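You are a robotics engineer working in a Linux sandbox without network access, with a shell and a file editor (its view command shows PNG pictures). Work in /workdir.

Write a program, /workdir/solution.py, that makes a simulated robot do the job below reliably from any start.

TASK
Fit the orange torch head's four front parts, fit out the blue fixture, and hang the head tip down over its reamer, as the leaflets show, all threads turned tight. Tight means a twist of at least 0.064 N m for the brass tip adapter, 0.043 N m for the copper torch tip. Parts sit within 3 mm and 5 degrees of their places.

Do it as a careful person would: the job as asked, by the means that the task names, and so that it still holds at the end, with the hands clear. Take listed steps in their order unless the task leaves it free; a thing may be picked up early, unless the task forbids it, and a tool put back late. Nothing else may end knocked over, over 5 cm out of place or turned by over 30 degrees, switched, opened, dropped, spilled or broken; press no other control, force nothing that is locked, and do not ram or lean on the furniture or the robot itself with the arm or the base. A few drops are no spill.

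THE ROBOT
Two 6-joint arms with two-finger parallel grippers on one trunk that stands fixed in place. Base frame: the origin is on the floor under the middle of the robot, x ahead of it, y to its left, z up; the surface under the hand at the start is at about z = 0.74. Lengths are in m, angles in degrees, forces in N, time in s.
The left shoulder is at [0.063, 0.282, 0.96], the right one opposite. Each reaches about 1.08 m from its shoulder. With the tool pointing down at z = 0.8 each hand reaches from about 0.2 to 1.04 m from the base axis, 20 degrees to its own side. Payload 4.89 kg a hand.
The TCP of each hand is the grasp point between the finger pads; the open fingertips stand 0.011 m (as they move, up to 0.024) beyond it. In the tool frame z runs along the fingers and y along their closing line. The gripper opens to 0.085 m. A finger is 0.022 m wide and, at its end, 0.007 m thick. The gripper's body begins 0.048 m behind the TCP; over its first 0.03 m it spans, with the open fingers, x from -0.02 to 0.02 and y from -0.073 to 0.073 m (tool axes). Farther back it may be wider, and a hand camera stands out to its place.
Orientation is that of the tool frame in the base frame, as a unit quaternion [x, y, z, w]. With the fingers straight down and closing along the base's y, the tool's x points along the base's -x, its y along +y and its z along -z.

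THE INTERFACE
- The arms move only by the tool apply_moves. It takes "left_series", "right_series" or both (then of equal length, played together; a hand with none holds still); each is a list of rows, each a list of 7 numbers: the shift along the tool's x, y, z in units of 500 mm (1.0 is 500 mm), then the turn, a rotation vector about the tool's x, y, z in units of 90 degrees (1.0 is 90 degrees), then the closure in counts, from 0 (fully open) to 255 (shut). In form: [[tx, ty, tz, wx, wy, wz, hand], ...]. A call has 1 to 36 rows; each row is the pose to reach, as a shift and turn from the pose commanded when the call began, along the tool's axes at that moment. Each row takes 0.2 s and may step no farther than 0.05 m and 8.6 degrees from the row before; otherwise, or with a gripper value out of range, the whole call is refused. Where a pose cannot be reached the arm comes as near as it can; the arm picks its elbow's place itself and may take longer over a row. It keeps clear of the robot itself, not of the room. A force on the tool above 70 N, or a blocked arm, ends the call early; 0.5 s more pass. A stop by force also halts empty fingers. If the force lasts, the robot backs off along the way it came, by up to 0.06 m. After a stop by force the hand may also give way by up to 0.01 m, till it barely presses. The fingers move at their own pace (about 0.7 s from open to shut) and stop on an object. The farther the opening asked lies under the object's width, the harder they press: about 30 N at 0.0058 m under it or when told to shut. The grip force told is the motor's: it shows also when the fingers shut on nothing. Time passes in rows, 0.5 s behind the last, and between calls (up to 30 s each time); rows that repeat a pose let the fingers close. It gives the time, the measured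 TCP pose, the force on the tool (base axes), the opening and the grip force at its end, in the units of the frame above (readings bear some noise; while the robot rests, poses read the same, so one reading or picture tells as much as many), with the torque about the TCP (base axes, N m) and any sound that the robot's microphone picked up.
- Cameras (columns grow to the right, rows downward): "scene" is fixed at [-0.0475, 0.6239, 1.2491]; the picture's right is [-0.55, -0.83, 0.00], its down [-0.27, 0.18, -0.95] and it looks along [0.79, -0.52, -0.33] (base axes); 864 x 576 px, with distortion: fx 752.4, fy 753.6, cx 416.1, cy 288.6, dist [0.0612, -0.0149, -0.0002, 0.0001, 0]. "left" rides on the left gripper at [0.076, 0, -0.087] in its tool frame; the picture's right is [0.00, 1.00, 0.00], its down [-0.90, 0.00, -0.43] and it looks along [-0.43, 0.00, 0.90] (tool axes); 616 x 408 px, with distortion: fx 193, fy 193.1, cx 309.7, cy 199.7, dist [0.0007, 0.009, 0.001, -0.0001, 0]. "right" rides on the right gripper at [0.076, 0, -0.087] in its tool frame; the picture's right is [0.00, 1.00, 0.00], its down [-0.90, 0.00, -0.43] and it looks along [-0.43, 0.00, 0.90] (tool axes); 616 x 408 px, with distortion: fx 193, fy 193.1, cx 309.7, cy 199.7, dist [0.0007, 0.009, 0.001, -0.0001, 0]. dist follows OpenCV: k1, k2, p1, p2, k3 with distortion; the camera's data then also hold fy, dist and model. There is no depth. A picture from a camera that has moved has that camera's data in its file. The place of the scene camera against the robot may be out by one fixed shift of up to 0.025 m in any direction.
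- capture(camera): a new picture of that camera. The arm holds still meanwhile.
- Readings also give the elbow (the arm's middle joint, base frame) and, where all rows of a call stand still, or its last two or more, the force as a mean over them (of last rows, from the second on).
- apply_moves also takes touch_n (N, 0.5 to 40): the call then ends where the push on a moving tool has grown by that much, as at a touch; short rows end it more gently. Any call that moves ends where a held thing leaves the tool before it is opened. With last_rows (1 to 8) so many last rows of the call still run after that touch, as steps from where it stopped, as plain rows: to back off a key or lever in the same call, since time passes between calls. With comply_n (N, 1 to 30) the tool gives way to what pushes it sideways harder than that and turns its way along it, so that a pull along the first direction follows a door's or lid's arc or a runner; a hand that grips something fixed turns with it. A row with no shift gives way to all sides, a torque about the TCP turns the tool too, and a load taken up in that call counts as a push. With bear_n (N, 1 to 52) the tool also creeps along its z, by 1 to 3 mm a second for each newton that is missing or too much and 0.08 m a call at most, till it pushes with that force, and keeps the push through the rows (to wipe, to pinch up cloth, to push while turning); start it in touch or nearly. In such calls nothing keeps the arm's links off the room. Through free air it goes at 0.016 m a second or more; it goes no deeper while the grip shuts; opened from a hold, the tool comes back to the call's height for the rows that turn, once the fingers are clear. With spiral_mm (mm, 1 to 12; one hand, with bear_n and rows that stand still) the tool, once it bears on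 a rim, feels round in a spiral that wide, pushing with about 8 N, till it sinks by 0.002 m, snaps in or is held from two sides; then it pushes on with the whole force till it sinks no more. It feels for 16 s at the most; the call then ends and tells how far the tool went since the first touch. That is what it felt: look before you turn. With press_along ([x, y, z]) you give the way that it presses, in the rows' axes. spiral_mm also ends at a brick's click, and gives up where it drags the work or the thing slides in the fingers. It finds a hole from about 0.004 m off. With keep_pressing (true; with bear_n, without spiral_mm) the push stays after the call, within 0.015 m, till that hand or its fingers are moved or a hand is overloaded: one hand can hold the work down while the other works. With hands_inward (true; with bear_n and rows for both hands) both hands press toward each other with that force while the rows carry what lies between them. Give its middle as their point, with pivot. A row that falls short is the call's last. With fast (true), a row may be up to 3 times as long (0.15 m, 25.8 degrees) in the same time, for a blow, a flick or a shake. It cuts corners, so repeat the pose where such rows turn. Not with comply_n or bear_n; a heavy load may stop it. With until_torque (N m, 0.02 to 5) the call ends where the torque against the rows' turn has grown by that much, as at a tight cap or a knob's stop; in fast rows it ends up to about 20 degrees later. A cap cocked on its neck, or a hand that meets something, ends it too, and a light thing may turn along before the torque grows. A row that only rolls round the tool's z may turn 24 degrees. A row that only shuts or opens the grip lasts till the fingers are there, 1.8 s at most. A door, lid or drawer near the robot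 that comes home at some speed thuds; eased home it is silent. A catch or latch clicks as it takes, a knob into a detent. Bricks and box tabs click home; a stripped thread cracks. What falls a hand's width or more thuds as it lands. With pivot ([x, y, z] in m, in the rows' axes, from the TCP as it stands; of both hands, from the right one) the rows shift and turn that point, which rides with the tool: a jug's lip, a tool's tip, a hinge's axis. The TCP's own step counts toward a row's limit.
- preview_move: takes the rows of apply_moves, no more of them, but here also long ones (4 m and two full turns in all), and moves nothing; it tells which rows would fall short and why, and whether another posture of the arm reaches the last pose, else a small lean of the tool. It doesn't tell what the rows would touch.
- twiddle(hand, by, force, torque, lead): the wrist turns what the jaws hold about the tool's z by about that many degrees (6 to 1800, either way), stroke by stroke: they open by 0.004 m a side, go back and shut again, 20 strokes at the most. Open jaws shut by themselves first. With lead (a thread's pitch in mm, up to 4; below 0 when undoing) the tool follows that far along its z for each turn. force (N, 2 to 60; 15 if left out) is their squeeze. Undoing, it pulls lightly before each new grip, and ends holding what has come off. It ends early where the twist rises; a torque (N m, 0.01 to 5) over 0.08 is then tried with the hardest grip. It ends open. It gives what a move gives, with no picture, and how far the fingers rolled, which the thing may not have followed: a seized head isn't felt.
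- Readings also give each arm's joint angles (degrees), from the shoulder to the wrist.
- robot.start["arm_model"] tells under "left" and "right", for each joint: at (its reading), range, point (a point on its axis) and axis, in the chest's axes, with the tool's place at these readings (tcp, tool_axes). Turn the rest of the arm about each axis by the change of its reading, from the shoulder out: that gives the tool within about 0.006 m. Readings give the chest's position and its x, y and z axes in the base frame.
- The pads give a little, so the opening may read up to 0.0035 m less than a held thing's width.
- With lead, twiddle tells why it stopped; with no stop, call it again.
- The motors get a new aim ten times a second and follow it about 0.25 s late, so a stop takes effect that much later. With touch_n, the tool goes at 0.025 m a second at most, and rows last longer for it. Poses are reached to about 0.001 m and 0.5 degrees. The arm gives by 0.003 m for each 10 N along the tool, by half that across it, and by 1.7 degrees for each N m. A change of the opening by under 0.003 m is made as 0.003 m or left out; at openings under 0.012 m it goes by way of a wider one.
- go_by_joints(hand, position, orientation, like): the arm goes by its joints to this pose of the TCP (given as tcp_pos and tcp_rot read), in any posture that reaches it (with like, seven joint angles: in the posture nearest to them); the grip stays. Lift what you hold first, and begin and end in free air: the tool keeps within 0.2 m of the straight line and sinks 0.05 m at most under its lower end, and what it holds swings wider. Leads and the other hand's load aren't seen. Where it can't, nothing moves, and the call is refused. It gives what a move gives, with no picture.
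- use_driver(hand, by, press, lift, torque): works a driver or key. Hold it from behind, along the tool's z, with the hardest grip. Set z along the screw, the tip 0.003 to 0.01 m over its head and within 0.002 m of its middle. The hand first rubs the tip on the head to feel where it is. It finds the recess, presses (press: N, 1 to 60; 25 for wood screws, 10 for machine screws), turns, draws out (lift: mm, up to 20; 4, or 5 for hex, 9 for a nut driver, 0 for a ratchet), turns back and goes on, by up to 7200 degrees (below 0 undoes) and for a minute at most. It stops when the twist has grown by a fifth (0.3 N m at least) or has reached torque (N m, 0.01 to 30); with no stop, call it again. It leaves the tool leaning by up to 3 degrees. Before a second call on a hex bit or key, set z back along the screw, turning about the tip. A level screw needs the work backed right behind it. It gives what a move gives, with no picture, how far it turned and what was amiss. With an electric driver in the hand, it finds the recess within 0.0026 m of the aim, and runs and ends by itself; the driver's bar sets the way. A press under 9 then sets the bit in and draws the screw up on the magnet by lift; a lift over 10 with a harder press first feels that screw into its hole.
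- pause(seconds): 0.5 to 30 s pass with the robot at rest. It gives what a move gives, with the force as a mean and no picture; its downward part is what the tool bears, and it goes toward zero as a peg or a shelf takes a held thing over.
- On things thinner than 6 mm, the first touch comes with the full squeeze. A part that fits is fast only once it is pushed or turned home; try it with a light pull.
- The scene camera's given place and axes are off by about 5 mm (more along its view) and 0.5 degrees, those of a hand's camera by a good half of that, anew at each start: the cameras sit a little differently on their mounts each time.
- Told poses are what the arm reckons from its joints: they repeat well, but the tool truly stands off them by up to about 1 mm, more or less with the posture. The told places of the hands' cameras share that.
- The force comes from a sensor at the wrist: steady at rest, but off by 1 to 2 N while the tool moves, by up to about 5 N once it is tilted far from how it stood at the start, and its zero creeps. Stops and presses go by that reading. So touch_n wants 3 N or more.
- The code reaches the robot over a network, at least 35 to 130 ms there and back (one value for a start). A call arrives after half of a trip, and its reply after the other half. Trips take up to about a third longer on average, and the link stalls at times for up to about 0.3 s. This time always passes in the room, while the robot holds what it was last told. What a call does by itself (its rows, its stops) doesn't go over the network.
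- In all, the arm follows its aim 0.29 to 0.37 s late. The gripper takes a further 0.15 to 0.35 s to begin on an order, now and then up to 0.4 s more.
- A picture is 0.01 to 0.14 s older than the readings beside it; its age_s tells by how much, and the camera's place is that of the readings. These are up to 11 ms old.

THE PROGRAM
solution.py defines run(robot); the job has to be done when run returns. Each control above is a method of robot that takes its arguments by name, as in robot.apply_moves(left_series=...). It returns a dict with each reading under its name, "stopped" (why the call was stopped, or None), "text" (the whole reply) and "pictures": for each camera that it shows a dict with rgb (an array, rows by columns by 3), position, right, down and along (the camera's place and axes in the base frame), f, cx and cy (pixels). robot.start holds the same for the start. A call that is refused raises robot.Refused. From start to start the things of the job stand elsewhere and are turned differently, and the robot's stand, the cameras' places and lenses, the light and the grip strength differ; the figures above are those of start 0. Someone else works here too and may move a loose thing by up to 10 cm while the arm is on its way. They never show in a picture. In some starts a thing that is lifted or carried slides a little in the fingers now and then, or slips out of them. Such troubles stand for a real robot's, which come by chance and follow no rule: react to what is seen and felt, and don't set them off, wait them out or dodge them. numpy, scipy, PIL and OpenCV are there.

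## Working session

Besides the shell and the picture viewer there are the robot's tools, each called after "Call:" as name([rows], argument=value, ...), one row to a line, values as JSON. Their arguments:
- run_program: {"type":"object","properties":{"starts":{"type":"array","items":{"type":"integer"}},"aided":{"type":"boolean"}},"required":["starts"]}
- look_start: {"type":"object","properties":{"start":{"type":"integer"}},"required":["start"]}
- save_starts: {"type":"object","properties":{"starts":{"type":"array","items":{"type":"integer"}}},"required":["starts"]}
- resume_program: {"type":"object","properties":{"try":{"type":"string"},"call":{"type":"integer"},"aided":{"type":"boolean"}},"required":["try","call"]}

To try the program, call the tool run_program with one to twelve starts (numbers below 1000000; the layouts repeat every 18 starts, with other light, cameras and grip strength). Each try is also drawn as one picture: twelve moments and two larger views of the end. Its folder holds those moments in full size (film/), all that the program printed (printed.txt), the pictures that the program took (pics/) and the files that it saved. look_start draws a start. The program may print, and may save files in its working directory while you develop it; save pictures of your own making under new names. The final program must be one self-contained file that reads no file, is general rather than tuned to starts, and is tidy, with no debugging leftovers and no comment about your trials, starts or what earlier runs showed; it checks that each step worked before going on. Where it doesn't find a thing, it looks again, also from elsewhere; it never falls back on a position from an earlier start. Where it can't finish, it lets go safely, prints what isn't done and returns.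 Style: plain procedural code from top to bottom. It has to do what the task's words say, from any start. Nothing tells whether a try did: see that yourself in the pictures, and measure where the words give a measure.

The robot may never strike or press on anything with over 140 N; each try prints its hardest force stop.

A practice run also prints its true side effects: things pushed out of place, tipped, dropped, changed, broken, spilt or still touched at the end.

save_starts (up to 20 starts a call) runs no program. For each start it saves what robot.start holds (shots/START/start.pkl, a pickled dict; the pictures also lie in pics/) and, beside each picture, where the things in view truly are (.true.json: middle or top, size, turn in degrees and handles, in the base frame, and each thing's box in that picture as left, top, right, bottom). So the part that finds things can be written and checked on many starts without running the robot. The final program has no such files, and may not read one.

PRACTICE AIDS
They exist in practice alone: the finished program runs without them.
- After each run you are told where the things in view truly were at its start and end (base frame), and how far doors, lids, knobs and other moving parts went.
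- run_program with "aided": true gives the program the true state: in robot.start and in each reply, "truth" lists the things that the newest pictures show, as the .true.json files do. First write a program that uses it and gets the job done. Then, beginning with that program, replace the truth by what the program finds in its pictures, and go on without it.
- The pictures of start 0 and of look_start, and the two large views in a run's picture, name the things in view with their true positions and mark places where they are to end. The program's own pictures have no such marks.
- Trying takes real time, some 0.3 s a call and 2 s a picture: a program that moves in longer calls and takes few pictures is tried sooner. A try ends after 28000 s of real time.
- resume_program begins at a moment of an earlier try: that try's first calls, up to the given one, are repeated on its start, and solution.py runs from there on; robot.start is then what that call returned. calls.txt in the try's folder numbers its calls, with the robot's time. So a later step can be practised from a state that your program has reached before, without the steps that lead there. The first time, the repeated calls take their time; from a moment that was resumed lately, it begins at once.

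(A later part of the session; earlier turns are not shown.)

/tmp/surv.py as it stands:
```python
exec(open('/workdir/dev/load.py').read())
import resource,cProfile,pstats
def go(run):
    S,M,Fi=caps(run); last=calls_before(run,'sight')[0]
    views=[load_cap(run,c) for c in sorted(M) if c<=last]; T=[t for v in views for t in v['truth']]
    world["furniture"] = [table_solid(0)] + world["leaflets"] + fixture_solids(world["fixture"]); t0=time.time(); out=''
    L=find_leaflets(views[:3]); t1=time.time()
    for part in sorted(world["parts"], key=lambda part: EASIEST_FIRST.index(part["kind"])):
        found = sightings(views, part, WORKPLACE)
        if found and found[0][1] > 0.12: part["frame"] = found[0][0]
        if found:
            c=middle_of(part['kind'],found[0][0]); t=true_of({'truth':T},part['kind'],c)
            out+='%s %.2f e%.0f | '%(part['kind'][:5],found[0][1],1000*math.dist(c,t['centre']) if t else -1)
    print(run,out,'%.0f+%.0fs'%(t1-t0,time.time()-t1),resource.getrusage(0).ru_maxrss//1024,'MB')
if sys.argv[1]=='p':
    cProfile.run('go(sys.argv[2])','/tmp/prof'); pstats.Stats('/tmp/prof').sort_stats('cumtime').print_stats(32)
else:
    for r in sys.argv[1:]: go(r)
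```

```bash
cd /workdir && cat src/e_*.py src/f_*.py
```

```text
# ---------------------------------------------------------------- finding things

WORKPLACE = (-245, 300, -720, 420)
SURE = 0.45
GONE = 0.13
PASSABLE = {"tip": 0.17, "adapter": 0.2, "reamer": 0.24}


def level_grid(xs, ys, z):
    return np.stack([*np.meshgrid(xs, ys, indexing="ij"), np.full((len(xs), len(ys)), z)], -1)


def guess_fixture(views):
    """Where a plate with its block covers the most blue; returns that pose and the share of blue there."""
    step = 0.005
    xs, ys = np.arange(0.1, 1.2, step), np.arange(-0.9, 0.9, step)
    maps = []
    for *_, top in (PLATE, BLOCK):
        blue, seen = 0.2, 0.4
        for view in views:
            red, green, bluish = np.moveaxis(view["smooth"], -1, 0)
            pixels = project(view, level_grid(xs, ys, TABLE + top * MM))
            free = in_the_open(view, pixels)
            blue = blue + free * sample(((bluish > 1.8 * red + 25) & (bluish > 1.4 * green)).astype(np.float32), pixels)
            seen = seen + free
        maps.append((blue / seen).astype(np.float32))
    around = level_grid(np.arange(-72, 73) * step, np.arange(-72, 73) * step, 0)
    best, best_share = None, 0.0
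    for yaw in np.arange(-90, 90, 2.0):
        x, y, _ = np.moveaxis(around @ turn(UP, yaw) / MM, -1, 0)
        masks = [((x > x0) & (x < x1) & (y > y0) & (y < y1)).astype(np.float32) for x0, x1, y0, y1, _ in (PLATE, BLOCK)]
        shares = sum(cv2.filter2D(blue, -1, mask) for blue, mask in zip(maps, masks)) / np.sum(masks)
        i, j = np.unravel_index(shares.argmax(), shares.shape)
        if shares[i, j] > best_share:
            best, best_share = pose([xs[i], ys[j], TABLE], turn(UP, yaw)), shares[i, j]
    return best, best_share


def find_fixture(views):
    """The fixture's pose, or None if the views do not show it well."""
    guess, _ = guess_fixture(views)
    about = guess @ pose([0, (PLATE[2] + PLATE[3]) * MM, 0], turn(UP, 180))
    (_, chance), (frame, share) = sorted((fit_fixture(HANDS[0], views, start, (8, 8, 6, 5, 4, 3, 2, 2), calibrate=False)
                                          for start in (guess, about)), key=lambda fit: fit[1])
    return frame if share > max(0.24, 1.4 * chance) else None


def add_clues(view):
    """Give a view maps of its edges' directions and of the parts' colours; the first of those colours marks the edges."""
    if "edges" in view:
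        return
    free = view["free"] > 0
    down, across = np.gradient(cv2.GaussianBlur(view["smooth"], (0, 0), 0.6), axis=(0, 1))
    power = (across ** 2 + down ** 2).mean(2)
    view["edges"] = np.dstack([(across ** 2 - down ** 2).mean(2), (2 * across * down).mean(2)]) / (power[..., None] + 16)
    tints = -np.diff(np.log(view["smooth"] + 10), axis=2)
    tints -= arms[view["hand"]].setdefault("cast", np.median(tints[free], 0))
    hue = np.degrees(np.arctan2(tints[..., 1], tints[..., 0]))
    vivid = np.clip(np.linalg.norm(tints, axis=2) / 0.14 - 0.9, 0, 1)
    light = view["smooth"].max(2)
    dark = np.clip(3.6 - 5 * light / np.percentile(light[free], 60), 0, 1) * (1 - 0.7 * vivid)
    shades = [dark] + [vivid * np.clip(2.2 - abs(hue - own) / 10, 0, 1) for own in HUES.values()]
    view["colours"] = np.uint8(255 * np.dstack([power > 14, *shades]))


@functools.cache
def cage(*half):
    """Points round a solid of these half sizes."""
    ring = circle((0, 0, 0), half[0] / MM + 1, 16) if len(half) == 2 else polygon(oblong((0, 0, 0), half[0] / MM, half[1] / MM), 30)
    return np.vstack([ring[:, :3] + side * half[-1] * UP for side in (-1, 0, 1)])


def unexplained(view, solids):
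    """A copy of the view in which the pixels that these solids account for are left out."""
    add_clues(view)
    free, camera = view["free"].copy(), camera_of(view)
    for frame, half in solids:
        points = into_base(frame, cage(*half))
        points = points[into_frame(camera, points)[:, 2] > 0.01]
        if len(points):
            cv2.fillConvexPoly(free, cv2.convexHull(np.round(project(view, points, camera)).astype(np.int32)), 0)
    return dict(view, free=free, distances={})


def distances_to(view, colour):
    """A map of the distance, in quarter pixels, to the nearest pixel of a colour."""
    if colour not in view["distances"]:
        marked = (view["colours"][..., colour_number(colour)] > 127) * view["free"]
        view["distances"][colour] = cv2.convertScaleAbs(np.minimum(cv2.distanceTransform(1 - marked, cv2.DIST_L2, 3), 63), alpha=4)
    return view["distances"][colour]


def edge_match(view, frame, edges, shifts):
    """For each shift of a model: the sum of the picture's edges along the model's own, and how many are in sight."""
    across, down = edge_pixels(view, frame, edges)[1].T
    pixels = project(view, np.float32(into_base(frame, edges[:, :3])) + np.float32(shifts[:, None]))
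    clues, seen = sample(view["edges"], pixels), in_the_open(view, pixels)
    return np.array([(seen * clues[..., 0]) @ (across ** 2 - down ** 2) + (seen * clues[..., 1]) @ (2 * across * down), seen.sum(1)])


def best_leaflet(views, frames, shifts):
    found = []
    for frame in frames:
        total, seen = sum(edge_match(view, frame, LEAFLET_EDGES, shifts) for view in views)
        scores = total / (seen + 20)
        found.append((scores.max(), shifted(frame, shifts[scores.argmax()])))
    return max(found, key=lambda one: one[0])


def find_leaflets(views):
    """The poses of the two leaflets' stands behind the fixture."""
    views = [unexplained(view, fixture_solids(world["fixture"])) for view in views]
    blurred = [dict(view, edges=cv2.GaussianBlur(view["edges"], (0, 0), 1.5)) for view in views]
    wide = level_grid(np.arange(-0.14, 0.15, 0.008), np.arange(-0.05, 0.05, 0.01), 0).reshape(-1, 3)
    near = level_grid(np.arange(-0.008, 0.009, 0.002), np.arange(-0.008, 0.009, 0.002), 0).reshape(-1, 3)
    found = []
    for y in np.arange(-0.8, 0.6, 0.1):
        _, frame = best_leaflet(blurred, [world["fixture"] @ pose([0.22, y, 0], turn(UP, yaw)) for yaw in range(-36, 37, 3)], wide)
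        found.append(best_leaflet(views, [frame @ pose(axes=turn(UP, yaw)) for yaw in np.arange(-2, 2.1, 0.5)], near))
    found.sort(key=lambda one: -one[0])
    first = found[0][1]
    return [first, next(frame for _, frame in found if np.linalg.norm(frame[:3, 3] - first[:3, 3]) > 0.38)]


def likeness(views, kind, frame, shifts=np.zeros((1, 3))):
    """For each shift of a part's pose, how well the views show its outline and its colours there, up to 1."""
    edge, seen, colour, coloured = np.zeros(len(shifts)), 12.0, 0.3, 0.3
    skin, numbers = skin_of(kind)
    for view in views:
        eye = into_frame(frame, camera_of(view)[:3, 3])
        edges = outline(kind, eye)
        total, count = edge_match(view, frame, edges[::1 + (len(shifts) > 1) * len(edges) // 70], shifts)
        edge, seen = edge + total, seen + count
        if numbers.any():
            shown = np.flatnonzero(unshaded(kind, skin, eye) & (numbers > 0))
            shown = shown[::1 + len(shown) // 16]
            pixels = project(view, into_base(frame, skin[shown] * [0.7, 0.7, 1]) + shifts[:, None])
            tints, free = sample(view["colours"], pixels)[:, np.arange(len(shown)), numbers[shown]], in_the_open(view, pixels)
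            colour, coloured = colour + (tints / 255 * free).sum(1), coloured + free.sum(1)
    return edge / seen * (0.2 + 0.8 * np.minimum(colour / coloured / 0.7, 1))


def views_of(views, kind, frame, count):
    """The views that show most of the part from nearest."""
    points = into_base(frame, skin_of(kind)[0][::3])
    merits = [np.mean(in_the_open(view, project(view, points))) ** 2 / np.linalg.norm(camera_of(view)[:3, 3] - points.mean(0))
              for view in views]
    return [views[k] for k in np.argsort(merits)[::-1][:count] if merits[k] > 0.3]


def plausible(views, kind, height, points):
    """Which points look, in most views, as if the part's axis passed through them at this height of the part."""
    _, _, radius, _, colour, _ = next(section for section in SECTIONS[kind] if section[1] > height)
    agree, seen = np.zeros((2, len(points)))
    for view in views if len(points) else ():
        pixels = project(view, points)
        local = into_frame(camera_of(view), points)
        weights = in_the_open(view, pixels) / np.sum(local ** 2, 1) ** 2
        apart = sample(distances_to(view, colour), pixels) / 4 * local[:, 2] / view["lens"][0, 0]
        agree += weights * (apart < radius * MM * (0.5 if colour_number(colour) else 1))
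        seen += weights
    return agree > 0.55 * seen + 10


def attitudes(kind, fallen):
    """The ways that a part can rest on a level surface, as frames with the part's first mark over the origin."""
    period = {"spatter cup": 180}.get(kind, 1)
    if fallen:
        yaws = np.arange(0, 360, np.clip(0.6 / length_of(kind), 4, 15))
        turns = [turn(UP, yaw) @ turn(EX, tilt) @ turn(UP, spin)
                 for yaw in yaws for tilt in LYING_TILTS.get(kind, [90]) for spin in range(0, period, 90)]
        turns += [turn(UP, spin) @ turn(EX, 180) for spin in range(0, period, 6) if kind not in ("head", "torch", "tip", "adapter", "diffuser")]
    else:
        turns = [turn(UP, spin) for spin in range(0, period, 6)]
    return [pose([*-axes[:2, 2] * MARKS[kind][0] * MM, -np.min(rims_of(kind)[:, :3] @ axes[2])], axes) for axes in turns]


def search(views, kind, spots, fallen, solids):
    """The likeliest poses of a part that rests on one of the spots, clear of the solids."""
    first, *others = MARKS[kind]
    found, hopeful, nearest = [], {}, {}
    for frame in attitudes(kind, fallen):
        level = round(into_base(frame, first * MM * UP)[2], 3)
        if level not in hopeful:
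            hopeful[level] = spots[plausible(views, kind, first, spots + level * UP)]
        left = hopeful[level]
        for height in others:
            left = left[plausible(views, kind, height, left + into_base(frame, height * MM * UP))]
        for solid in solids if len(left) else ():
            left = left[distance_to(solid, left + middle_of(kind, frame)) > 0.002]
        tiles = np.floor(left[:, :2] / 0.05) @ [1000, 1]
        for tile in np.unique(tiles):
            group = left[tiles == tile]
            there = shifted(frame, group.mean(0))
            if tile not in nearest:
                nearest[tile] = views_of(views, kind, there, 3)
            scores = likeness(nearest[tile], kind, there, group - group.mean(0))
            found.append((scores.max(), shifted(frame, group[scores.argmax()])))
    return [frame for _, frame in sorted(found, key=lambda one: -one[0])]


def resting_fit(views, kind, frame, slack=0.002):
    """Fit a part that keeps resting as it does; returns its pose and its likeness."""
    near = views_of(views, kind, frame, 4)
    swivel = 0.25 if tilt_of(frame) < 20 and kind in THREADS else min(0.2, 2 * slack / length_of(kind))
    frame, _ = fit_part(near, kind, frame, [slack, slack, 0.0004, 0, 0, swivel])
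    return frame, likeness(near, kind, frame)[0]


def spots_in(area):
    """A fine grid on the table and on the fixture's level faces; the area is given in the fixture's frame."""
    spots = level_grid(np.arange(max(area[0], WORKPLACE[0]), area[1], 2.5), np.arange(area[2], area[3], 2.5), 0.0).reshape(-1, 3)
    x, y, _ = spots.T
    for x0, x1, y0, y1, top in (PLATE, BLOCK, TRAY):
        spots[(x > x0) & (x < x1) & (y > y0) & (y < y1), 2] = top
    return into_base(world["fixture"], spots * MM)


def area_round(point, reach):
    x, y, _ = into_frame(world["fixture"], point) / MM
    return x - reach, x + reach, y - reach, y + reach


def sightings(views, part, area, thorough=False):
    """The likeliest poses of a part in an area, well apart from each other, each with its likeness."""
    kind, spots = part["kind"], spots_in(area)
    others, fixture = world["leaflets"] + part_solids(part), fixture_solids(world["fixture"])
    views = [unexplained(view, others) for view in views]
    found = []
    if kind in SOCKETS:
        found.append(resting_fit(views, kind, world["fixture"] @ pose(np.array(SOCKETS[kind]) * MM), 0.0007))
    views = [unexplained(view, fixture[3:] if thorough else fixture) for view in views]
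    for fallen in (False, True):
        if max([0] + [score for _, score in found]) < SURE:
            found += [resting_fit(views, kind, frame) for frame in search(views, kind, spots, fallen, others + fixture)[:6 + 8 * thorough]]
    distinct = []
    for frame, score in sorted(found, key=lambda one: -one[1] - 0.03 * (tilt_of(one[0]) < 20)):
        if all(math.dist(middle_of(kind, frame), middle_of(kind, kept)) > 0.025 for kept, _ in distinct):
            distinct.append((frame, score))
    return distinct


def tip_turned_right(views, frame):
    """A lying tip's pose, end for end if the width of the copper along it fits better that way."""
    heights, across = np.arange(-5, 34.1, 0.25), np.arange(-8, 8.1, 0.25)
    knots = np.array([(z, radius * (1 + 0.015 * flats)) for z0, z1, r0, r1, _, flats in SECTIONS["tip"]
                      for z, radius in ((z0, r0), (z1, r1))])
    profile = np.float32(ndimage.gaussian_filter1d(np.interp(heights[10:-10], *knots.T, 0, 0), 3))
    votes = np.zeros(2)
    for view in views:
        sideways = unit(np.cross(frame[:3, 2], camera_of(view)[:3, 3] - frame[:3, 3]))
        points = frame[:3, 3] + (heights[:, None, None] * frame[:3, 2] + across[:, None] * sideways) * MM
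        widths = np.float32((np.log(sample(view["smooth"], project(view, points)) + 10) @ [1, 0, -1]).sum(1))
        votes += [1 / (1.003 - cv2.matchTemplate(widths, model, cv2.TM_CCOEFF_NORMED).max()) for model in (profile, profile[::-1])]
    return frame if votes[0] > votes[1] else frame @ pose(UP * length_of("tip"), turn(EY, 180))


def head_spun_right(views, frame):
    """The head's pose, spun so that the corners of its foot lie under the bright screws of its red ring."""
    angles = np.radians(np.arange(0, 360, 0.5))
    spokes = np.c_[np.cos(angles), np.sin(angles), 0 * angles]
    points = (27.5 * spokes + np.arange(21, 25.1, 0.5)[:, None, None] * UP) * MM
    total = 0
    for view in views:
        pixels = project(view, into_base(frame, points))
        red, green, _ = np.moveaxis(sample(view["smooth"], pixels) + 5, -1, 0)
        facing = np.sum(spokes * unit(into_frame(frame, camera_of(view)[:3, 3]) - points), -1)
        total += np.sum(np.clip(3 * green / red - 1.5, 0, 1) * np.clip(facing - 0.45, 0, 1) * in_the_open(view, pixels) * np.exp(6j * angles))
    return spun(frame, np.degrees(np.angle(total)) / 6)


# ---------------------------------------------------------------- looking round

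STATIONS = [(-120, -300), (-120, -550), (130, -550), (130, -300), (-120, 30), (-120, 270), (130, 270), (130, 30)]
EASIEST_FIRST = ["head", "spatter cup", "flask", "rest", "nozzle", "reserve", "spray cup", "reamer", "diffuser", "adapter", "tip"]


def look(robot, hand):
    return make_view(hand, robot.capture(camera=hand)["pictures"][hand])


def viewpoint(hand, spot, distance, yaw, pitch):
    """A free pose, as near to the wanted one as may be, from which the hand's camera sees the spot."""
    changes = [(farther, swerve, lean) for farther in (0, 0.03, 0.06, 0.1, 0.15, 0.2, 0.3)
               for swerve in (0, 25, -25, 50, -50) for lean in (0, 15, -15, 30, -30, 45)]
    solids = obstacles()
    for farther, swerve, lean in sorted(changes, key=lambda c: c[0] / 0.03 + abs(c[1]) / 25 + abs(c[2]) / 15):
        away = distance + farther
        tool = pose(spot, tool_axes(yaw + swerve, pitch + lean)) @ pose([0.18 * away, 0, -away] - arms[hand]["mount"][:3, 3])
        if gaps_at(hand, tool, travelling_balls(None), solids).min() > 0.02:
            return tool
    return None


def look_at(robot, spot, distance, yaw=0, pitch=0, hand=None):
    """Go and take a picture of a spot; the list is empty if the hand cannot get there."""
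    hand = hand or HANDS[int(spot[1] < -0.05)]
    tool = viewpoint(hand, spot, distance, yaw, pitch)
    if tool is None or way_to(hand, tool) is None:
        return []
    travel(robot, hand, tool, 0.014)
    return [look(robot, hand)]


def look_round(robot, spot, distance, pitch=10):
    return [view for yaw in (-100, 0, 100) for view in look_at(robot, spot, distance, yaw, pitch)]


def look_over(robot, places, distance, yaw=0, pitch=0):
    """Pictures of places on the table, given in mm in the fixture's frame."""
    return [view for place in places
            for view in look_at(robot, into_base(world["fixture"], np.r_[place, 0] * MM), distance, yaw, pitch)]


def table_solid(top):
    return world["fixture"] @ pose([0.1, 0, top - 0.2]), np.array([0.36, 1.0, 0.2])


def locate_fixture(robot):
    """Find the fixture and the leaflets from high above; returns the pictures taken."""
    world["fixture"] = pose([0.5, 0, TABLE])
    world["furniture"] = [table_solid(0.27)]
    views = [make_view(hand, robot.start["pictures"][hand]) for hand in HANDS]
    for hand in HANDS:
        shift_by(robot, hand, UP * max(0, parking_pose(hand)[2, 3] - tool_pose(hand)[2, 3]), 0.04)
    frame = find_fixture(views)
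    for place in ((100, 50), (100, -200), (-50, 250), (300, 0)):
        if frame is None:
            views += look_over(robot, [place], 0.42)
            frame = find_fixture(views)
    if frame is None:
        raise Trouble("the blue fixture is nowhere to be seen")
    world["fixture"] = frame
    world["furniture"] = [table_solid(0.27)]
    views += look_over(robot, [(50, 200), (50, -50), (50, -300), (50, -520)], 0.42, pitch=10)
    world["leaflets"] = [solid for frame in find_leaflets(views) for solid in leaflet_solids(frame)]
    return views


def calibrate(robot, hand):
    """Learn from the fixture how the hand's camera truly sits; returns the fixture's pose as this hand has it, and the pictures."""
    spot = into_base(world["fixture"], [0, -0.12 if hand == "left" else -0.17, 0.02])
    views = []
    for stations in (((100, -10), (0, 10), (-100, -10)), ((-50, -20), (50, -20), (140, 0))):
        views += [view for yaw, pitch in stations for view in look_at(robot, spot, 0.25, yaw, pitch, hand)]
        arms[hand]["correction"] = np.eye(4)
        frame, share = fit_fixture(hand, views, world["fixture"], (8, 8, 6, 5, 4, 3, 2, 1.5, 1.5, 1.5))
        if share > 0.5:
            break
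    return frame, views


def survey(robot):
    """Find the fixture, the leaflets and all parts that are in sight."""
    views = locate_fixture(robot)
    bare = [unexplained(view, world["leaflets"]) for view in views]
    tall = [world["fixture"] @ pose(UP * PLATE[4] * MM)] + search(bare, "head", spots_in(WORKPLACE)[::3], False, [])[:1]
    world["furniture"] = [table_solid(0.125)] + world["leaflets"] + [solid for frame in tall for solid in solids_of("head", frame)]
    views += look_over(robot, STATIONS[:4], 0.26)
    right_frame, right_views = calibrate(robot, "right")
    world["fixture"], left_views = calibrate(robot, "left")
    middle = np.array(STUD) * MM
    arms["right"]["offset"] = into_base(world["fixture"], middle) - into_base(right_frame, middle)
    views += right_views + left_views + look_over(robot, STATIONS[4:], 0.26)
    world["furniture"] = [table_solid(0)] + world["leaflets"] + fixture_solids(world["fixture"])
    doubtful = []
    for part in sorted(world["parts"], key=lambda part: EASIEST_FIRST.index(part["kind"])):
        found = sightings(views, part, WORKPLACE)
        if found and found[0][1] > 0.12:
            part["frame"] = found[0][0]
        if not (found and found[0][1] > SURE and tilt_of(found[0][0]) < 20):
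            doubtful.append((part, found))
    for part, found in doubtful:
        inspect(robot, part, found)


def inspect(robot, part, found):
    """Look closely at the places where a part may be, till it is there; tells whether it was."""
    kind = part["kind"]
    for frame in [frame for frame, score in found[:3] if score > 0.08]:
        part["frame"] = frame
        views = look_round(robot, middle_of(kind, frame), 0.13 + 0.5 * length_of(kind))
        for frame, score in sightings(views, part, area_round(middle_of(kind, frame), 35), thorough=True)[:1]:
            if score > PASSABLE.get(kind, 0.3):
                part["frame"] = tip_turned_right(views, frame) if kind == "tip" and tilt_of(frame) > 45 else frame
                return True
    part["frame"] = None
    return False


def find_again(robot, part):
    """Search for a part round where it last was, then all over the table, twice."""
    if part["last"] is not None:
        spot = np.r_[part["last"][:2], TABLE]
        if inspect(robot, part, sightings(look_round(robot, spot, 0.25, 0), part, area_round(spot, 140), thorough=True)):
            return
    for yaw in (0, 90):
        views = look_over(robot, STATIONS, 0.26, yaw) + look_over(robot, [(0, 130), (0, -130), (0, -400)], 0.26, -90)
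        if inspect(robot, part, sightings(views, part, WORKPLACE, thorough=yaw > 0)):
            return
    raise Lost("the %s is nowhere to be seen" % part["kind"])
```

```bash
cd /workdir && cat dev/harness.py dev/brief.py dev/ed.py; ls dev /tmp/*.py runs | head -120
```

```text
# ======== DEV HARNESS ========
import pickle, copy, time, builtins, traceback, glob
np.set_printoptions(suppress=True, linewidth=200, precision=4)
LOG=open('log.txt','w'); T0=time.time()
def log(*a): builtins.print(*a,file=LOG,flush=True)
def print(*a): builtins.print(*[str(x)[:110] for x in a],'#%d'%N[0]); log('PRINT',*a)
N=[0]; STATES={}; META={}; TRUTH=[]
KIND={'reamer':'reamer','head rest':'rest','small oil flask':'flask','yellow spatter cup':'spatter cup','silver reserve nozzle':'reserve','orange torch head':'head','brass spray cup':'spray cup','brass tip adapter':'adapter','white gas diffuser':'diffuser','copper torch tip':'tip','copper torch nozzle':'nozzle'}
class Proxy:
    def __init__(s,r): s.r=r; s.start=r.start; s.Refused=r.Refused
    def __getattr__(s,name):
        def call(**k):
            try: r=getattr(s.r,name)(**k)
            except s.Refused as e: log('   REFUSED',name,e); raise
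            N[0]+=1
            if name=='capture':
                h=k['camera']; TRUTH[:]=r.get('truth') or []
                META[N[0]]={'hand':h,'latest':{a:b for a,b in latest.items() if a not in('pictures','arm_model','truth')},'truth':list(TRUTH),'state':copy.deepcopy((arms,world))}
                log('   #%d capture %s'%(N[0],h)); return r
            h=k.get('hand') or ('right' if 'right_series' in k else 'left')
            ex=[l for l in r['text'].split('\n') if not l.startswith(('left_','right_','chest','time_s','left joints','right joints'))]
            ex=' | '.join(l.replace('the force on the tool changed by as much as was asked','TOUCH').split('; the commanded pose')[0][:200] for l in ex)
            o={a:b for a,b in k.items() if not a.endswith('series') and a!='hand'}
            log('   #%d t%.0f %s%s %s n%d %s F%s w%.1f g%.0f %s'%(N[0],r['time_s'],'' if name=='apply_moves' else name,o or '',h[0],len(k.get(h+'_series',[])),r[h+'_tcp_pos'],r[h+'_contact_force'],r[h+'_width']*1000,r[h+'_grasp_force'],ex))
            return r
        return call
def mm(v): return (np.asarray(v)*1000).round(1)
def where(kind,F):
    if F is None: return 'None'
    c=middle_of('head' if kind=='torch' else kind,F); s='%s tilt %.1f az %.0f'%(mm(c),tilt_of(F),np.degrees(np.arctan2(F[1,2],F[0,2])))
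    ts=[t for t in TRUTH if KIND.get(t['name'])==kind.replace('torch','head')]
    if ts:
        t=min(ts,key=lambda t:np.linalg.norm(t['centre']-c)); s+=' ERR %s true tilt %s'%(mm(c-t['centre']),t['tilt'])
    return s
def save(): pickle.dump((STATES,META),open('states.pkl','wb'))
def wrap(name,before=None,after=None):
    f=globals()[name]
    def g(*a,**k):
        if before: before(*a,**k)
        t=time.process_time(); r=f(*a,**k)
        if after: after(r,*a,**k)
        if name in('sightings','choose_grasp','find_way','table_goal') and time.process_time()-t>10: log('  SLOW',name,round(time.process_time()-t))
        return r
    globals()[name]=g
def mark(robot,part):
    STATES[N[0]]=copy.deepcopy((arms,world,{a:b for a,b in latest.items() if a not in('pictures','truth')})); save(); log('MARK',part['kind'],N[0],'real %d'%(time.time()-T0))
LAST={}
def gripstr(G): return '%s lean %.1f side %.1f'%(mm(G[:3,3]),np.degrees(np.arctan2(-G[0,2],-G[2,2])),np.degrees(np.arcsin(G[1,2])))
wrap('fit',mark)
wrap('fit_part',None,lambda r,*a,**k:LAST.setdefault('fits',[]).append(r))
wrap('resting_fit',None,lambda r,v,kind,F,slack=0:slack==0.0025 and log('  pregrasp',kind,'like %.2f'%r[1],'moved',mm(r[0][:3,3]-F[:3,3]),where(kind,r[0])))
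wrap('fit_fixture',None,lambda r,h,v,F,*a,**k:log('  fixture',h,len(v),'share %.2f'%r[1],mm(r[0][:3,3]),'yaw %.2f'%np.degrees(r[0][1,0]),mm(difference(np.eye(4),arms[h]['correction'])) if k.get('calibrate',True) else ''))
wrap('sightings',None,lambda r,v,p,*a,**k:log('  sight',p['kind'],len(v),'; '.join('%.2f %s'%(s,where(p['kind'],F).split(' ERR')[0]) for F,s in r[:2])))
wrap('inspect',None,lambda r,rb,p,f:log('  inspected',p['kind'],r,where(p['kind'],p['frame'])))
wrap('choose_grasp',None,lambda r,p,f:log('  NOGRASP',p['kind']) if r is None else log('  grasp',p['kind'],r['purpose'],r['hand'],'cost %.1f room %s'%(r['cost'],r['room']),gripstr(r['grip'])))
wrap('check_grip',lambda v,p:LAST.update(g=p['grip'],fits=[]),lambda r,v,p:log('  inhand',p['kind'],gripstr(LAST['g']),'->',gripstr(p['grip']),'shares %.2f %.2f'%(LAST['fits'][0][1],max(f[1] for f in LAST['fits'][1:])),where(p['kind'],held_frame(p['hand']))))
wrap('seat_in_view',None,lambda r,v,p:log('  seat',p['kind'],mm(r-seat_of(p)[:3,3]),'share %.2f'%LAST['fits'][-1][1]))
wrap('feel_in',lambda rb,p,s:LAST.update(seat=s,part=p),lambda r,rb,p,s:LAST.pop('seat'))
wrap('lower',None,lambda r,rb,h,*a:'seat' in LAST and arms[h]['load'] and log('  peck',LAST['part']['kind'],mm(lower_end(LAST['part']['kind'],held_frame(h))-lower_end(LAST['part']['kind'],LAST['seat']))))
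wrap('check_seat',None,lambda r,rb,p:log('  seated',p['kind'],'share %.2f'%LAST['fits'][-1][1],mm(p['frame'][:3,3]-seat_of(p)[:3,3]),where(p['kind'],p['frame'])))
wrap('check_neighbours',lambda v,p:LAST.update(n=[q['frame'] is None for q in world['parts']]),lambda r,v,p:[log('  GONE',q['kind']) for q,w in zip(world['parts'],LAST['n']) if q['frame'] is None and not w])
real_run=run
def run(robot):
    global prepare,survey
    if RESUME:
        a,w,l=pickle.load(open('/workdir/runs/%s/states.pkl'%RESUME[0],'rb'))[0][RESUME[1]]
        arms.update(a); world.update(w); latest.update(l); N[0]=RESUME[1]
        for p,(kind,seat,depth,home,step) in zip(world['steps'],JOB): p.update(seat=np.array(seat)*MM,depth=depth*MM,home=home*MM,step=step*MM)
        prepare=survey=lambda r:None
    try: real_run(Proxy(robot))
    except Exception: log(traceback.format_exc()); builtins.print(traceback.format_exc()[-600:])
    finally: save(); log('END real %d'%(time.time()-T0))
import sys,re,glob
# brief.py run... : one short line per step
for run in sys.argv[1:]:
  for d in sorted(glob.glob(f'/workdir/runs/{run}')):
    try: L=open(d+'/log.txt').read().split('\n')
    except FileNotFoundError: continue
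    out='== '+d.split('/')[-1]+':'; pecks=0
    def nums(s): return [float(x) for x in s.replace('[','').replace(']','').split()]
    def err(l):
        m=re.search(r'ERR (\[.*?\])',l); return nums(m[1]) if m else [0]
    for l in L:
        w=l.split()
        if not w: continue
        if w[0]=='peck': pecks+=1; z=nums(l[l.index('['):])[2]; continue
        if w[0][0]=='#':
            m=re.search(r'rolled: (-?\d+)',l)
            if m and m[1]!='300': out+=' tw'+m[1]+('' if 'torque asked' in l else '?')
            m=re.search(r'heard: ([a-z, ]*)',l)
            if m: out+=' '+m[1].strip()+('32' if "32}" in l else '')
            m=re.search(r'(out of reach|blocked|above 70|force on the tool)',l)
            if m: out+=' !!'+m[1]+w[0]
            continue
        if pecks: out+=' p%d'%pecks*(pecks>1)+(' z%.0f'%z if kind not in('adapter','tip','nozzle') and abs(z)>2.4 else ''); pecks=0
        if w[0]=='MARK': kind=w[1]; out+=' | %s#%s'%(w[1][:5],w[-3])
        elif w[0]=='grasp':
            m=re.search(r'grasp (.*) (seat|stand|lay) (\w)\w* cost (\S+) .*lean (\S+)',l)
            if m[2]!='seat' or float(m[4])>4 and m[1]!='torch': out+=' %s%s %s c%.0f %.0f°'%(m[1]+' ' if not m[1].startswith(kind) else '',m[2],m[3],float(m[4]),float(m[5]))
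        elif w[0]=='pregrasp':
            s=float(re.search(r'like (\S+)',l)[1])
            if s<.35 or max(map(abs,err(l)))>2.6: out+=' pre%.2f%s'%(s,err(l))
        elif w[0]=='inhand':
            a,b=re.findall(r'(\[.*?\]) lean (\S+)',l); dd=max(abs(x-y) for x,y in zip(nums(a[0]),nums(b[0]))); dl=float(b[1])-float(a[1])
            if dd>2 or 2<abs(dl)<90: out+=' slid%.0f/%.0f°'%(dd,dl)
            if max(map(abs,err(l)))>2.6: out+=' inERR%s'%err(l)
        elif w[0]=='seated':
            s=float(re.search(r'share (\S+)',l)[1])
            if s<.55: out+=' seated%.2f'%s
        elif w[0]=='inspected': out+=' insp '+w[1][:5]+('' if 'True' in l else ' NO')+(str(err(l)) if max(map(abs,err(l)))>3 else '')
        elif w[0] in('PRINT','GONE','NOGRASP','REFUSED','SLOW','END','Traceback') or 'Error' in w[0]: out+=' <'+re.sub(r'stopped in row.*?: |; the comm.*|PRINT ','',l.strip())[:70]+'>'
    print(out)
import glob
def sub(path, old, new, n=1):
    if len(path)==1: path=glob.glob('/workdir/src/%s_*.py'%path)[0]
    s=open(path).read(); assert s.count(old)==n,(path,old,s.count(old)); open(path,'w').write(s.replace(old,new))
def put(path, name, new):
    """replace top-level function `name`"""
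    import re
    if len(path)==1: path=glob.glob('/workdir/src/%s_*.py'%path)[0]
    s=open(path).read(); m=re.search(r'^def %s\(.*?(?=^\S|\Z)'%name,s,re.S|re.M); assert m,name
    m2=re.search(r'^\S',s[m.start()+4:].split('\n',1)[1],re.M); first=s.index('\n',m.start())+1
    end=first+m2.start() if m2 else len(s)
    new=new.strip('\n')
    open(path,'w').write((s[:m.start()]+(new+'\n\n\n' if new else '')+s[end:]).rstrip('\n')+'\n')
Run 017 (12 aided at once): 6 could not run, 2 killed (sandbox has 4 GB / 2 cores; program ran here) -> cut memory, run <=6-8 at once. dev/layouts.py N.. = offline planner test on all layouts; vlib load_cap(run,call), calls_before(run,word).
/tmp/a.py
/tmp/d1.py
/tmp/d2.py
/tmp/d3.py
/tmp/d4.py
/tmp/d5.py
/tmp/d6.py
/tmp/inhand.py
/tmp/plan.py
/tmp/surv.py
/tmp/t.py
/tmp/t2.py
/tmp/t3.py
/tmp/t4.py
/tmp/x.py

dev:
brief.py
corr0.pkl
corr1.pkl
ed.py
fitfix.py
harness.py
layouts.py
load.py
mont.py
p1.py
p2.py
p3.py
p4.py
p5.py
p6.py
p7.py
plib.py
show.py
tlib.py
vlib.py
x1.py
x2.py

runs:
003_start4
004_start8
005_start0
005_start1
006_start0
006_start1
007_start0
008_start0
009_start0
010_start0
011_start0
012_start14
012_start8
013_start11
013_start12
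013_start13
013_start15
013_start2
013_start4
013_start5
013_start7
014_start12
014_start15
014_start2
014_start4
015_start0
015_start11
015_start3
015_start8
016_start11
017_start0
017_start1
017_start12
017_start13
017_start14
017_start15
017_start2
017_start3
017_start4
017_start5
017_start6
017_start8
```

```bash
cd /workdir && cat dev/load.py dev/vlib.py dev/show.py dev/layouts.py; cat /tmp/inhand.py; cp /tmp/inhand.py /tmp/surv.py dev/
```

```text
import glob
for f in sorted(glob.glob('/workdir/src/*.py')): exec(compile(open(f).read(),f,'exec'))
exec(open('/workdir/dev/vlib.py').read())
import pickle,sys,time,glob,json
from PIL import Image, ImageDraw
np.set_printoptions(suppress=True,linewidth=200,precision=4)
def load_start(s):
    d=pickle.load(open(f'/workdir/shots/{s}/start.pkl','rb')); latest.update(d); learn_arms(d); return d
def load_views(run):
    V=[]
    for p in pickle.load(open(f'/workdir/runs/{run}/shots.pkl','rb')):
        if p['hand']!='scene':
            h=p['hand']; latest[h+'_width']=p['width']; latest[h+'_tcp_pos']=p['tool'][:3,3]; latest[h+'_tcp_rot']=Rotation.from_matrix(p['tool'][:3,:3]).as_quat()
        v=make_view(p['hand'],p); v['tag']=p['tag']; v['truth']=p['truth']; v['tool']=p.get('tool'); V.append(v)
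    return V
def plane_pic(v,origin,ex,ey,xr,yr,ppm,gain=1.0,grid=10):
    xs=np.arange(xr[0],xr[1],1/ppm); ys=np.arange(yr[1],yr[0],-1/ppm)
    P=np.array(origin)+(xs[None,:,None]*ex+ys[:,None,None]*ey)*MM
    px=project(v,P).astype(np.float32)
    im=cv2.remap(v['smooth'],px,None,cv2.INTER_CUBIC)
    im=Image.fromarray(np.clip(im*gain,0,255).astype(np.uint8)); d=ImageDraw.Draw(im)
    for x in range(int(np.ceil(xr[0]/grid))*grid,int(xr[1]),grid):
        u=(x-xr[0])*ppm; d.line([(u,0),(u,5)],fill=(0,255,0)); d.text((u-6,6),str(x),fill=(255,255,0))
        for y in range(int(np.ceil(yr[0]/grid))*grid,int(yr[1]),grid):
            w=(yr[1]-y)*ppm; d.point([(u,w),(u+1,w),(u-1,w),(u,w+1),(u,w-1)],fill=(0,255,0))
    for y in range(int(np.ceil(yr[0]/grid))*grid,int(yr[1]),grid):
        w=(yr[1]-y)*ppm; d.text((1,w-5),str(y),fill=(255,255,0))
    return im
def montage(ims,cols,out):
    rows=[ims[i:i+cols] for i in range(0,len(ims),cols)]
    m=Image.new('RGB',(max(sum(i.width for i in r) for r in rows),sum(max(i.height for i in r) for r in rows)))
    y=0
    for r in rows:
        x=0
        for i in r: m.paste(i,(x,y)); x+=i.width
        y+=max(i.height for i in r)
    m.save(out); print(m.size)
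KIND={'reamer':'reamer','head rest':'rest','small oil flask':'flask','yellow spatter cup':'spatter cup','silver reserve nozzle':'reserve','orange torch head':'head','brass spray cup':'spray cup','brass tip adapter':'adapter','white gas diffuser':'diffuser','copper torch tip':'tip','copper torch nozzle':'nozzle'}
def overlay(v,kind,F,size=300,gain=1.3,pad=10,label=None,dots=True):
    px,n=edge_pixels(v,F,visible_outline(v,kind,F,()))
    al=project(v,into_base(F,rims_of(kind)[:,:3])); al=al[al[:,0]>-500]
    if len(al)==0: al=np.array([[0,0],[616,408.]])
    al=np.clip(al,0,[616,408]); c=(al.min(0)+al.max(0))/2; half=(al.max(0)-al.min(0)).max()/2+pad; s=size/(2*half)
    M=np.array([[s,0,-s*(c[0]-half)],[0,s,-s*(c[1]-half)]])
    im=cv2.warpAffine(np.clip(v['smooth']*gain,0,255).astype(np.uint8),M,(size,size),flags=cv2.INTER_CUBIC)
    for u in (px@M[:,:2].T+M[:,2])[:9999*dots]: cv2.circle(im,tuple(np.round(u).astype(int).tolist()),int(size>250),(0,255,0),-1)
    im=Image.fromarray(im)
    if label: ImageDraw.Draw(im).text((3,3),label,fill=(255,255,0))
    return im
def truth_frame(t):
    k=KIND[t['name']]
    R=turn(UP,t['yaw']+(90 if k=='spatter cup' else 0))
    return pose(np.array(t['centre'])-R[:,2]*length_of(k)/2,R)
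def true_holder(s):
    return np.array(HOLDERS[s%18])
RUNS={s:('012' if s in(8,14) else '013')+'_start%d'%s for s in (2,4,5,7,8,11,12,13,14,15)}
import os
RUNS2={102:'014_start2',104:'014_start4',112:'014_start12'}
def load_survey(s):
    RUNS={**globals()['RUNS'],**RUNS2}
    d,T=pickle.load(open(f'/workdir/runs/{RUNS[s]}/start.pkl','rb')); latest.update(d); learn_arms(d)
    V0=[make_view(h,d['pictures'][h]) for h in HANDS]; V=load_views(RUNS[s])
    c=f'/workdir/runs/{RUNS[s]}/cal.pkl'
    if not os.path.exists(c):
        F=find_fixture(V0); fx={}
        for h in HANDS: fx[h],sh=fit_fixture(h,[v for v in V if v['hand']==h],F,(8,8,6,5,4,3,2,1.5,1.5,1.5))
        pickle.dump((fx,{h:arms[h]['correction'] for h in HANDS}),open(c,'wb'))
    fx,co=pickle.load(open(c,'rb'))
    for h in HANDS: arms[h]['correction']=co[h]; arms[h]['fixture']=fx[h]
    world.clear(); world['fixture']=fx['left']
    return V0,V,list(T.values())
_RUNC={}
def caps(run):
    if run not in _RUNC:
        S,M=pickle.load(open(f'/workdir/runs/{run}/states.pkl','rb'))
        fs=sorted(glob.glob(f'/workdir/runs/{run}/pics/*.png'),key=lambda f:int(os.path.basename(f).split('_')[0]))
        _RUNC[run]=(S,M,dict(zip(sorted(M),fs[len(fs)-len(M):])))
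    return _RUNC[run]
def load_cap(run,call):
    import copy
    S,M,F=caps(run); m=M[call]; a,w=copy.deepcopy(m['state']); arms.clear(); world.clear(); arms.update(a); world.update(w); latest.update(m['latest'])
    p=json.load(open(F[call][:-3]+'json')); p['rgb']=np.array(Image.open(F[call]).convert('RGB')); assert m['hand'] in F[call]
    v=make_view(m['hand'],p); v['truth']=m['truth']; v['file']=F[call]; return v
def load_mark(run,call):
    import copy
    a,w,l=copy.deepcopy(caps(run)[0][call]); arms.clear(); world.clear(); arms.update(a); world.update(w); latest.update(l)
def calls_before(run,word):
    out=[]; last=None
    for l in open(f'/workdir/runs/{run}/log.txt'):
        if 'capture' in l: last=int(l.split()[0][1:])
        elif l.strip().startswith(word): out.append(last)
    return out
def true_of(v,kind,near):
    ts=[t for t in v['truth'] if KIND.get(t['name'])==kind.replace('torch','head')]
    return min(ts,key=lambda t:np.linalg.norm(t['centre']-near)) if ts else None
def mm(v): return (np.asarray(v)*1000).round(1)
exec(open('/workdir/dev/load.py').read())
# show.py run:word:index ...
ims=[]
for a in sys.argv[1:]:
    run,w,i=a.split(':'); w=w.replace('_',' '); c=calls_before(run,w)[int(i)]; v=load_cap(run,c); k=w.split(' ',1)[1]
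    if 'inhand' in w: p=arms[v['hand']]['load']; ims.append(overlay(v,k,held_frame(v['hand']),300,label='before')); check_grip(v,p); F=held_frame(v['hand'])
    else:
        p=min((p for p in world['steps'] if p['kind']==k and p['frame'] is not None),key=lambda p:math.dist(p['frame'][:3,3],tool_pose(v['hand'])[:3,3])); F=resting_fit([unexplained(v,part_solids(p))],k,p['frame'],.0025)[0]
    ims.append(overlay(v,k,F,300,label=a))
montage(ims,4,'/workdir/v/a.png')
exec(open('/workdir/dev/load.py').read())
class R: pass
def layout_truth(s):
    T={}
    for f in sorted(glob.glob(f'/workdir/shots/{s}/pics/*.true.json')):
        d=json.load(open(f)); d=d if isinstance(d,list) else d.get('things',d)
        for t in d: T[(t['name'],tuple(t['centre']))]=t
    T=list(T.values())
    if s in RUNS:
        for t in pickle.load(open(f'/workdir/runs/{RUNS[s]}/start.pkl','rb'))[1].values():
            if not any(u['name']==t['name'] and ('reserve' not in t['name'] or math.dist(u['centre'],t['centre'])<.01) for u in T): T.append(t)
    return T
def lying_frame(k,c,yaw,tilt,ground=TABLE):
    Rm=turn(UP,yaw)@turn(EX,tilt); F=pose(np.array(c)-Rm[:,2]*length_of(k)/2,Rm); return shifted(F,UP*(ground-lowest(F,hull_of(k))))
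def at(h,T): latest[h+'_tcp_pos']=T[:3,3]; latest[h+'_tcp_rot']=Rotation.from_matrix(T[:3,:3]).as_quat()
def setup(s):
    r=R(); r.start=pickle.load(open(f'/workdir/shots/{s}/start.pkl','rb')); prepare(r)
    c=f'/workdir/shots/{s}/fx.pkl'
    if not os.path.exists(c): pickle.dump(find_fixture([make_view(h,r.start['pictures'][h]) for h in HANDS]),open(c,'wb'))
    fx=pickle.load(open(c,'rb')); fx=pose([np.round((fx[0,3]-.025)/.05)*.05+.025,np.round((fx[1,3]-.035)/.05)*.05+.035,.74]); world['fixture']=fx
    for t in layout_truth(s):
        if 'leaflet' in t['name']: world['leaflets']+=leaflet_solids(pose([*t['centre'][:2],.74],turn(UP,t['yaw']+90))@pose([-.093,0,0])); continue
        k=KIND[t['name']]; p=next(p for p in world['parts'] if p['kind']==k and p['frame'] is None)
        p['frame']=truth_frame(t) if t['tilt']<10 else lying_frame(k,t['centre'],t['yaw'],t['tilt'])
    world['furniture']=[table_solid(0)]+world['leaflets']+fixture_solids(fx)
    for h in HANDS: at(h,parking_pose(h))
def blockers(part):
    near=[(gaps(placed(part['frame'],hull_of(part['kind']))+[0,0,0,.03],solids_of(o['kind'],o['frame'])).min(),i,o) for i,o in enumerate(world['parts']) if o is not part and o['frame'] is not None and not o['seated']]
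    return [o for g,i,o in sorted(near) if g<ROOMY]
def play(p):
    line=''; k=p['kind']
    for n in range(6):
        q=p; g=choose_grasp(p,True)
        if g is None:
            for q in blockers(p):
                g=choose_grasp(q,False)
                if g: line+=' [%s]'%q['kind']; break
        if g is None: line+=' NOGRASP'; break
        q.update(g); h=q['hand']; G=q['grip']; tool=q['frame']@inverse(G); at(other(h),parking_pose(other(h)))
        w1=way_to(h,backed(tool,standoff(q['kind'],G)))
        q['frame']=None
        goal=seat_goal(q,q) if q['purpose']=='seat' else table_goal(q,q,q['purpose']=='stand',free_spots(q))
        q['frame']=goal; at(h,backed(goal@inverse(G),standoff(q['kind'],G)))
        lean=round(np.degrees(np.arctan2(-G[0,2],-G[2,2]))) if abs(G[1,2])<.5 else 'END'
        line+=' %s%s%s c%.0f%s'%(h[0].upper(),'' if q['purpose']=='seat' else ' '+q['purpose'],lean or '',q['cost'],'' if w1 and way_to(h,parking_pose(h)) else ' NOWAY')
        if q['purpose']=='seat': break
    else: line+=' LOOP'
    p['frame']=seat_of(p); p['seated']=True
    return line
def play_all(s):
    setup(s); line='%d (%s):'%(s,world['fixture'][:2,3])
    for p in world['steps']:
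        k=p['kind']; t0=time.time()
        if k=='torch': p['frame']=world['steps'][0]['frame']; world['parts']=world['steps'][5:]
        if p['frame'] is None: line+=' | %s unseen'%k; continue
        if k=='head' and math.dist(p['frame'][:3,3],seat_of(p)[:3,3])<.004: p['seated']=True; continue
        r=play(p); dt=time.time()-t0
        if len(r)>5 or int(r[-1])>5 or dt>15: line+=' | '+k[:6]+r+(' %ds'%dt if dt>15 else '')
    print(line,flush=True)
if __name__=='__main__' and 'layouts' in sys.argv[0]:
    for s in sys.argv[1:]: play_all(int(s))
exec(open('/workdir/dev/load.py').read())
def gripstr(G): return '%s lean %.1f'%(mm(G[:3,3]),np.degrees(np.arctan2(-G[0,2],-G[2,2])))
for run in sys.argv[1:]:
    for c in calls_before(run,'inhand'):
        v=load_cap(run,c); p=arms[v['hand']]['load']; g=p['grip']; check_grip(v,p); F=held_frame(v['hand']); k=p['kind']; t=true_of(v,k,F[:3,3])
        print(run,c,k,'moved',mm(p['grip'][:3,3]-g[:3,3]),'ERR',t and mm(middle_of(k.replace('torch','head'),F)-t['centre']),'tilt %.1f'%tilt_of(F),t and t['tilt'])
```

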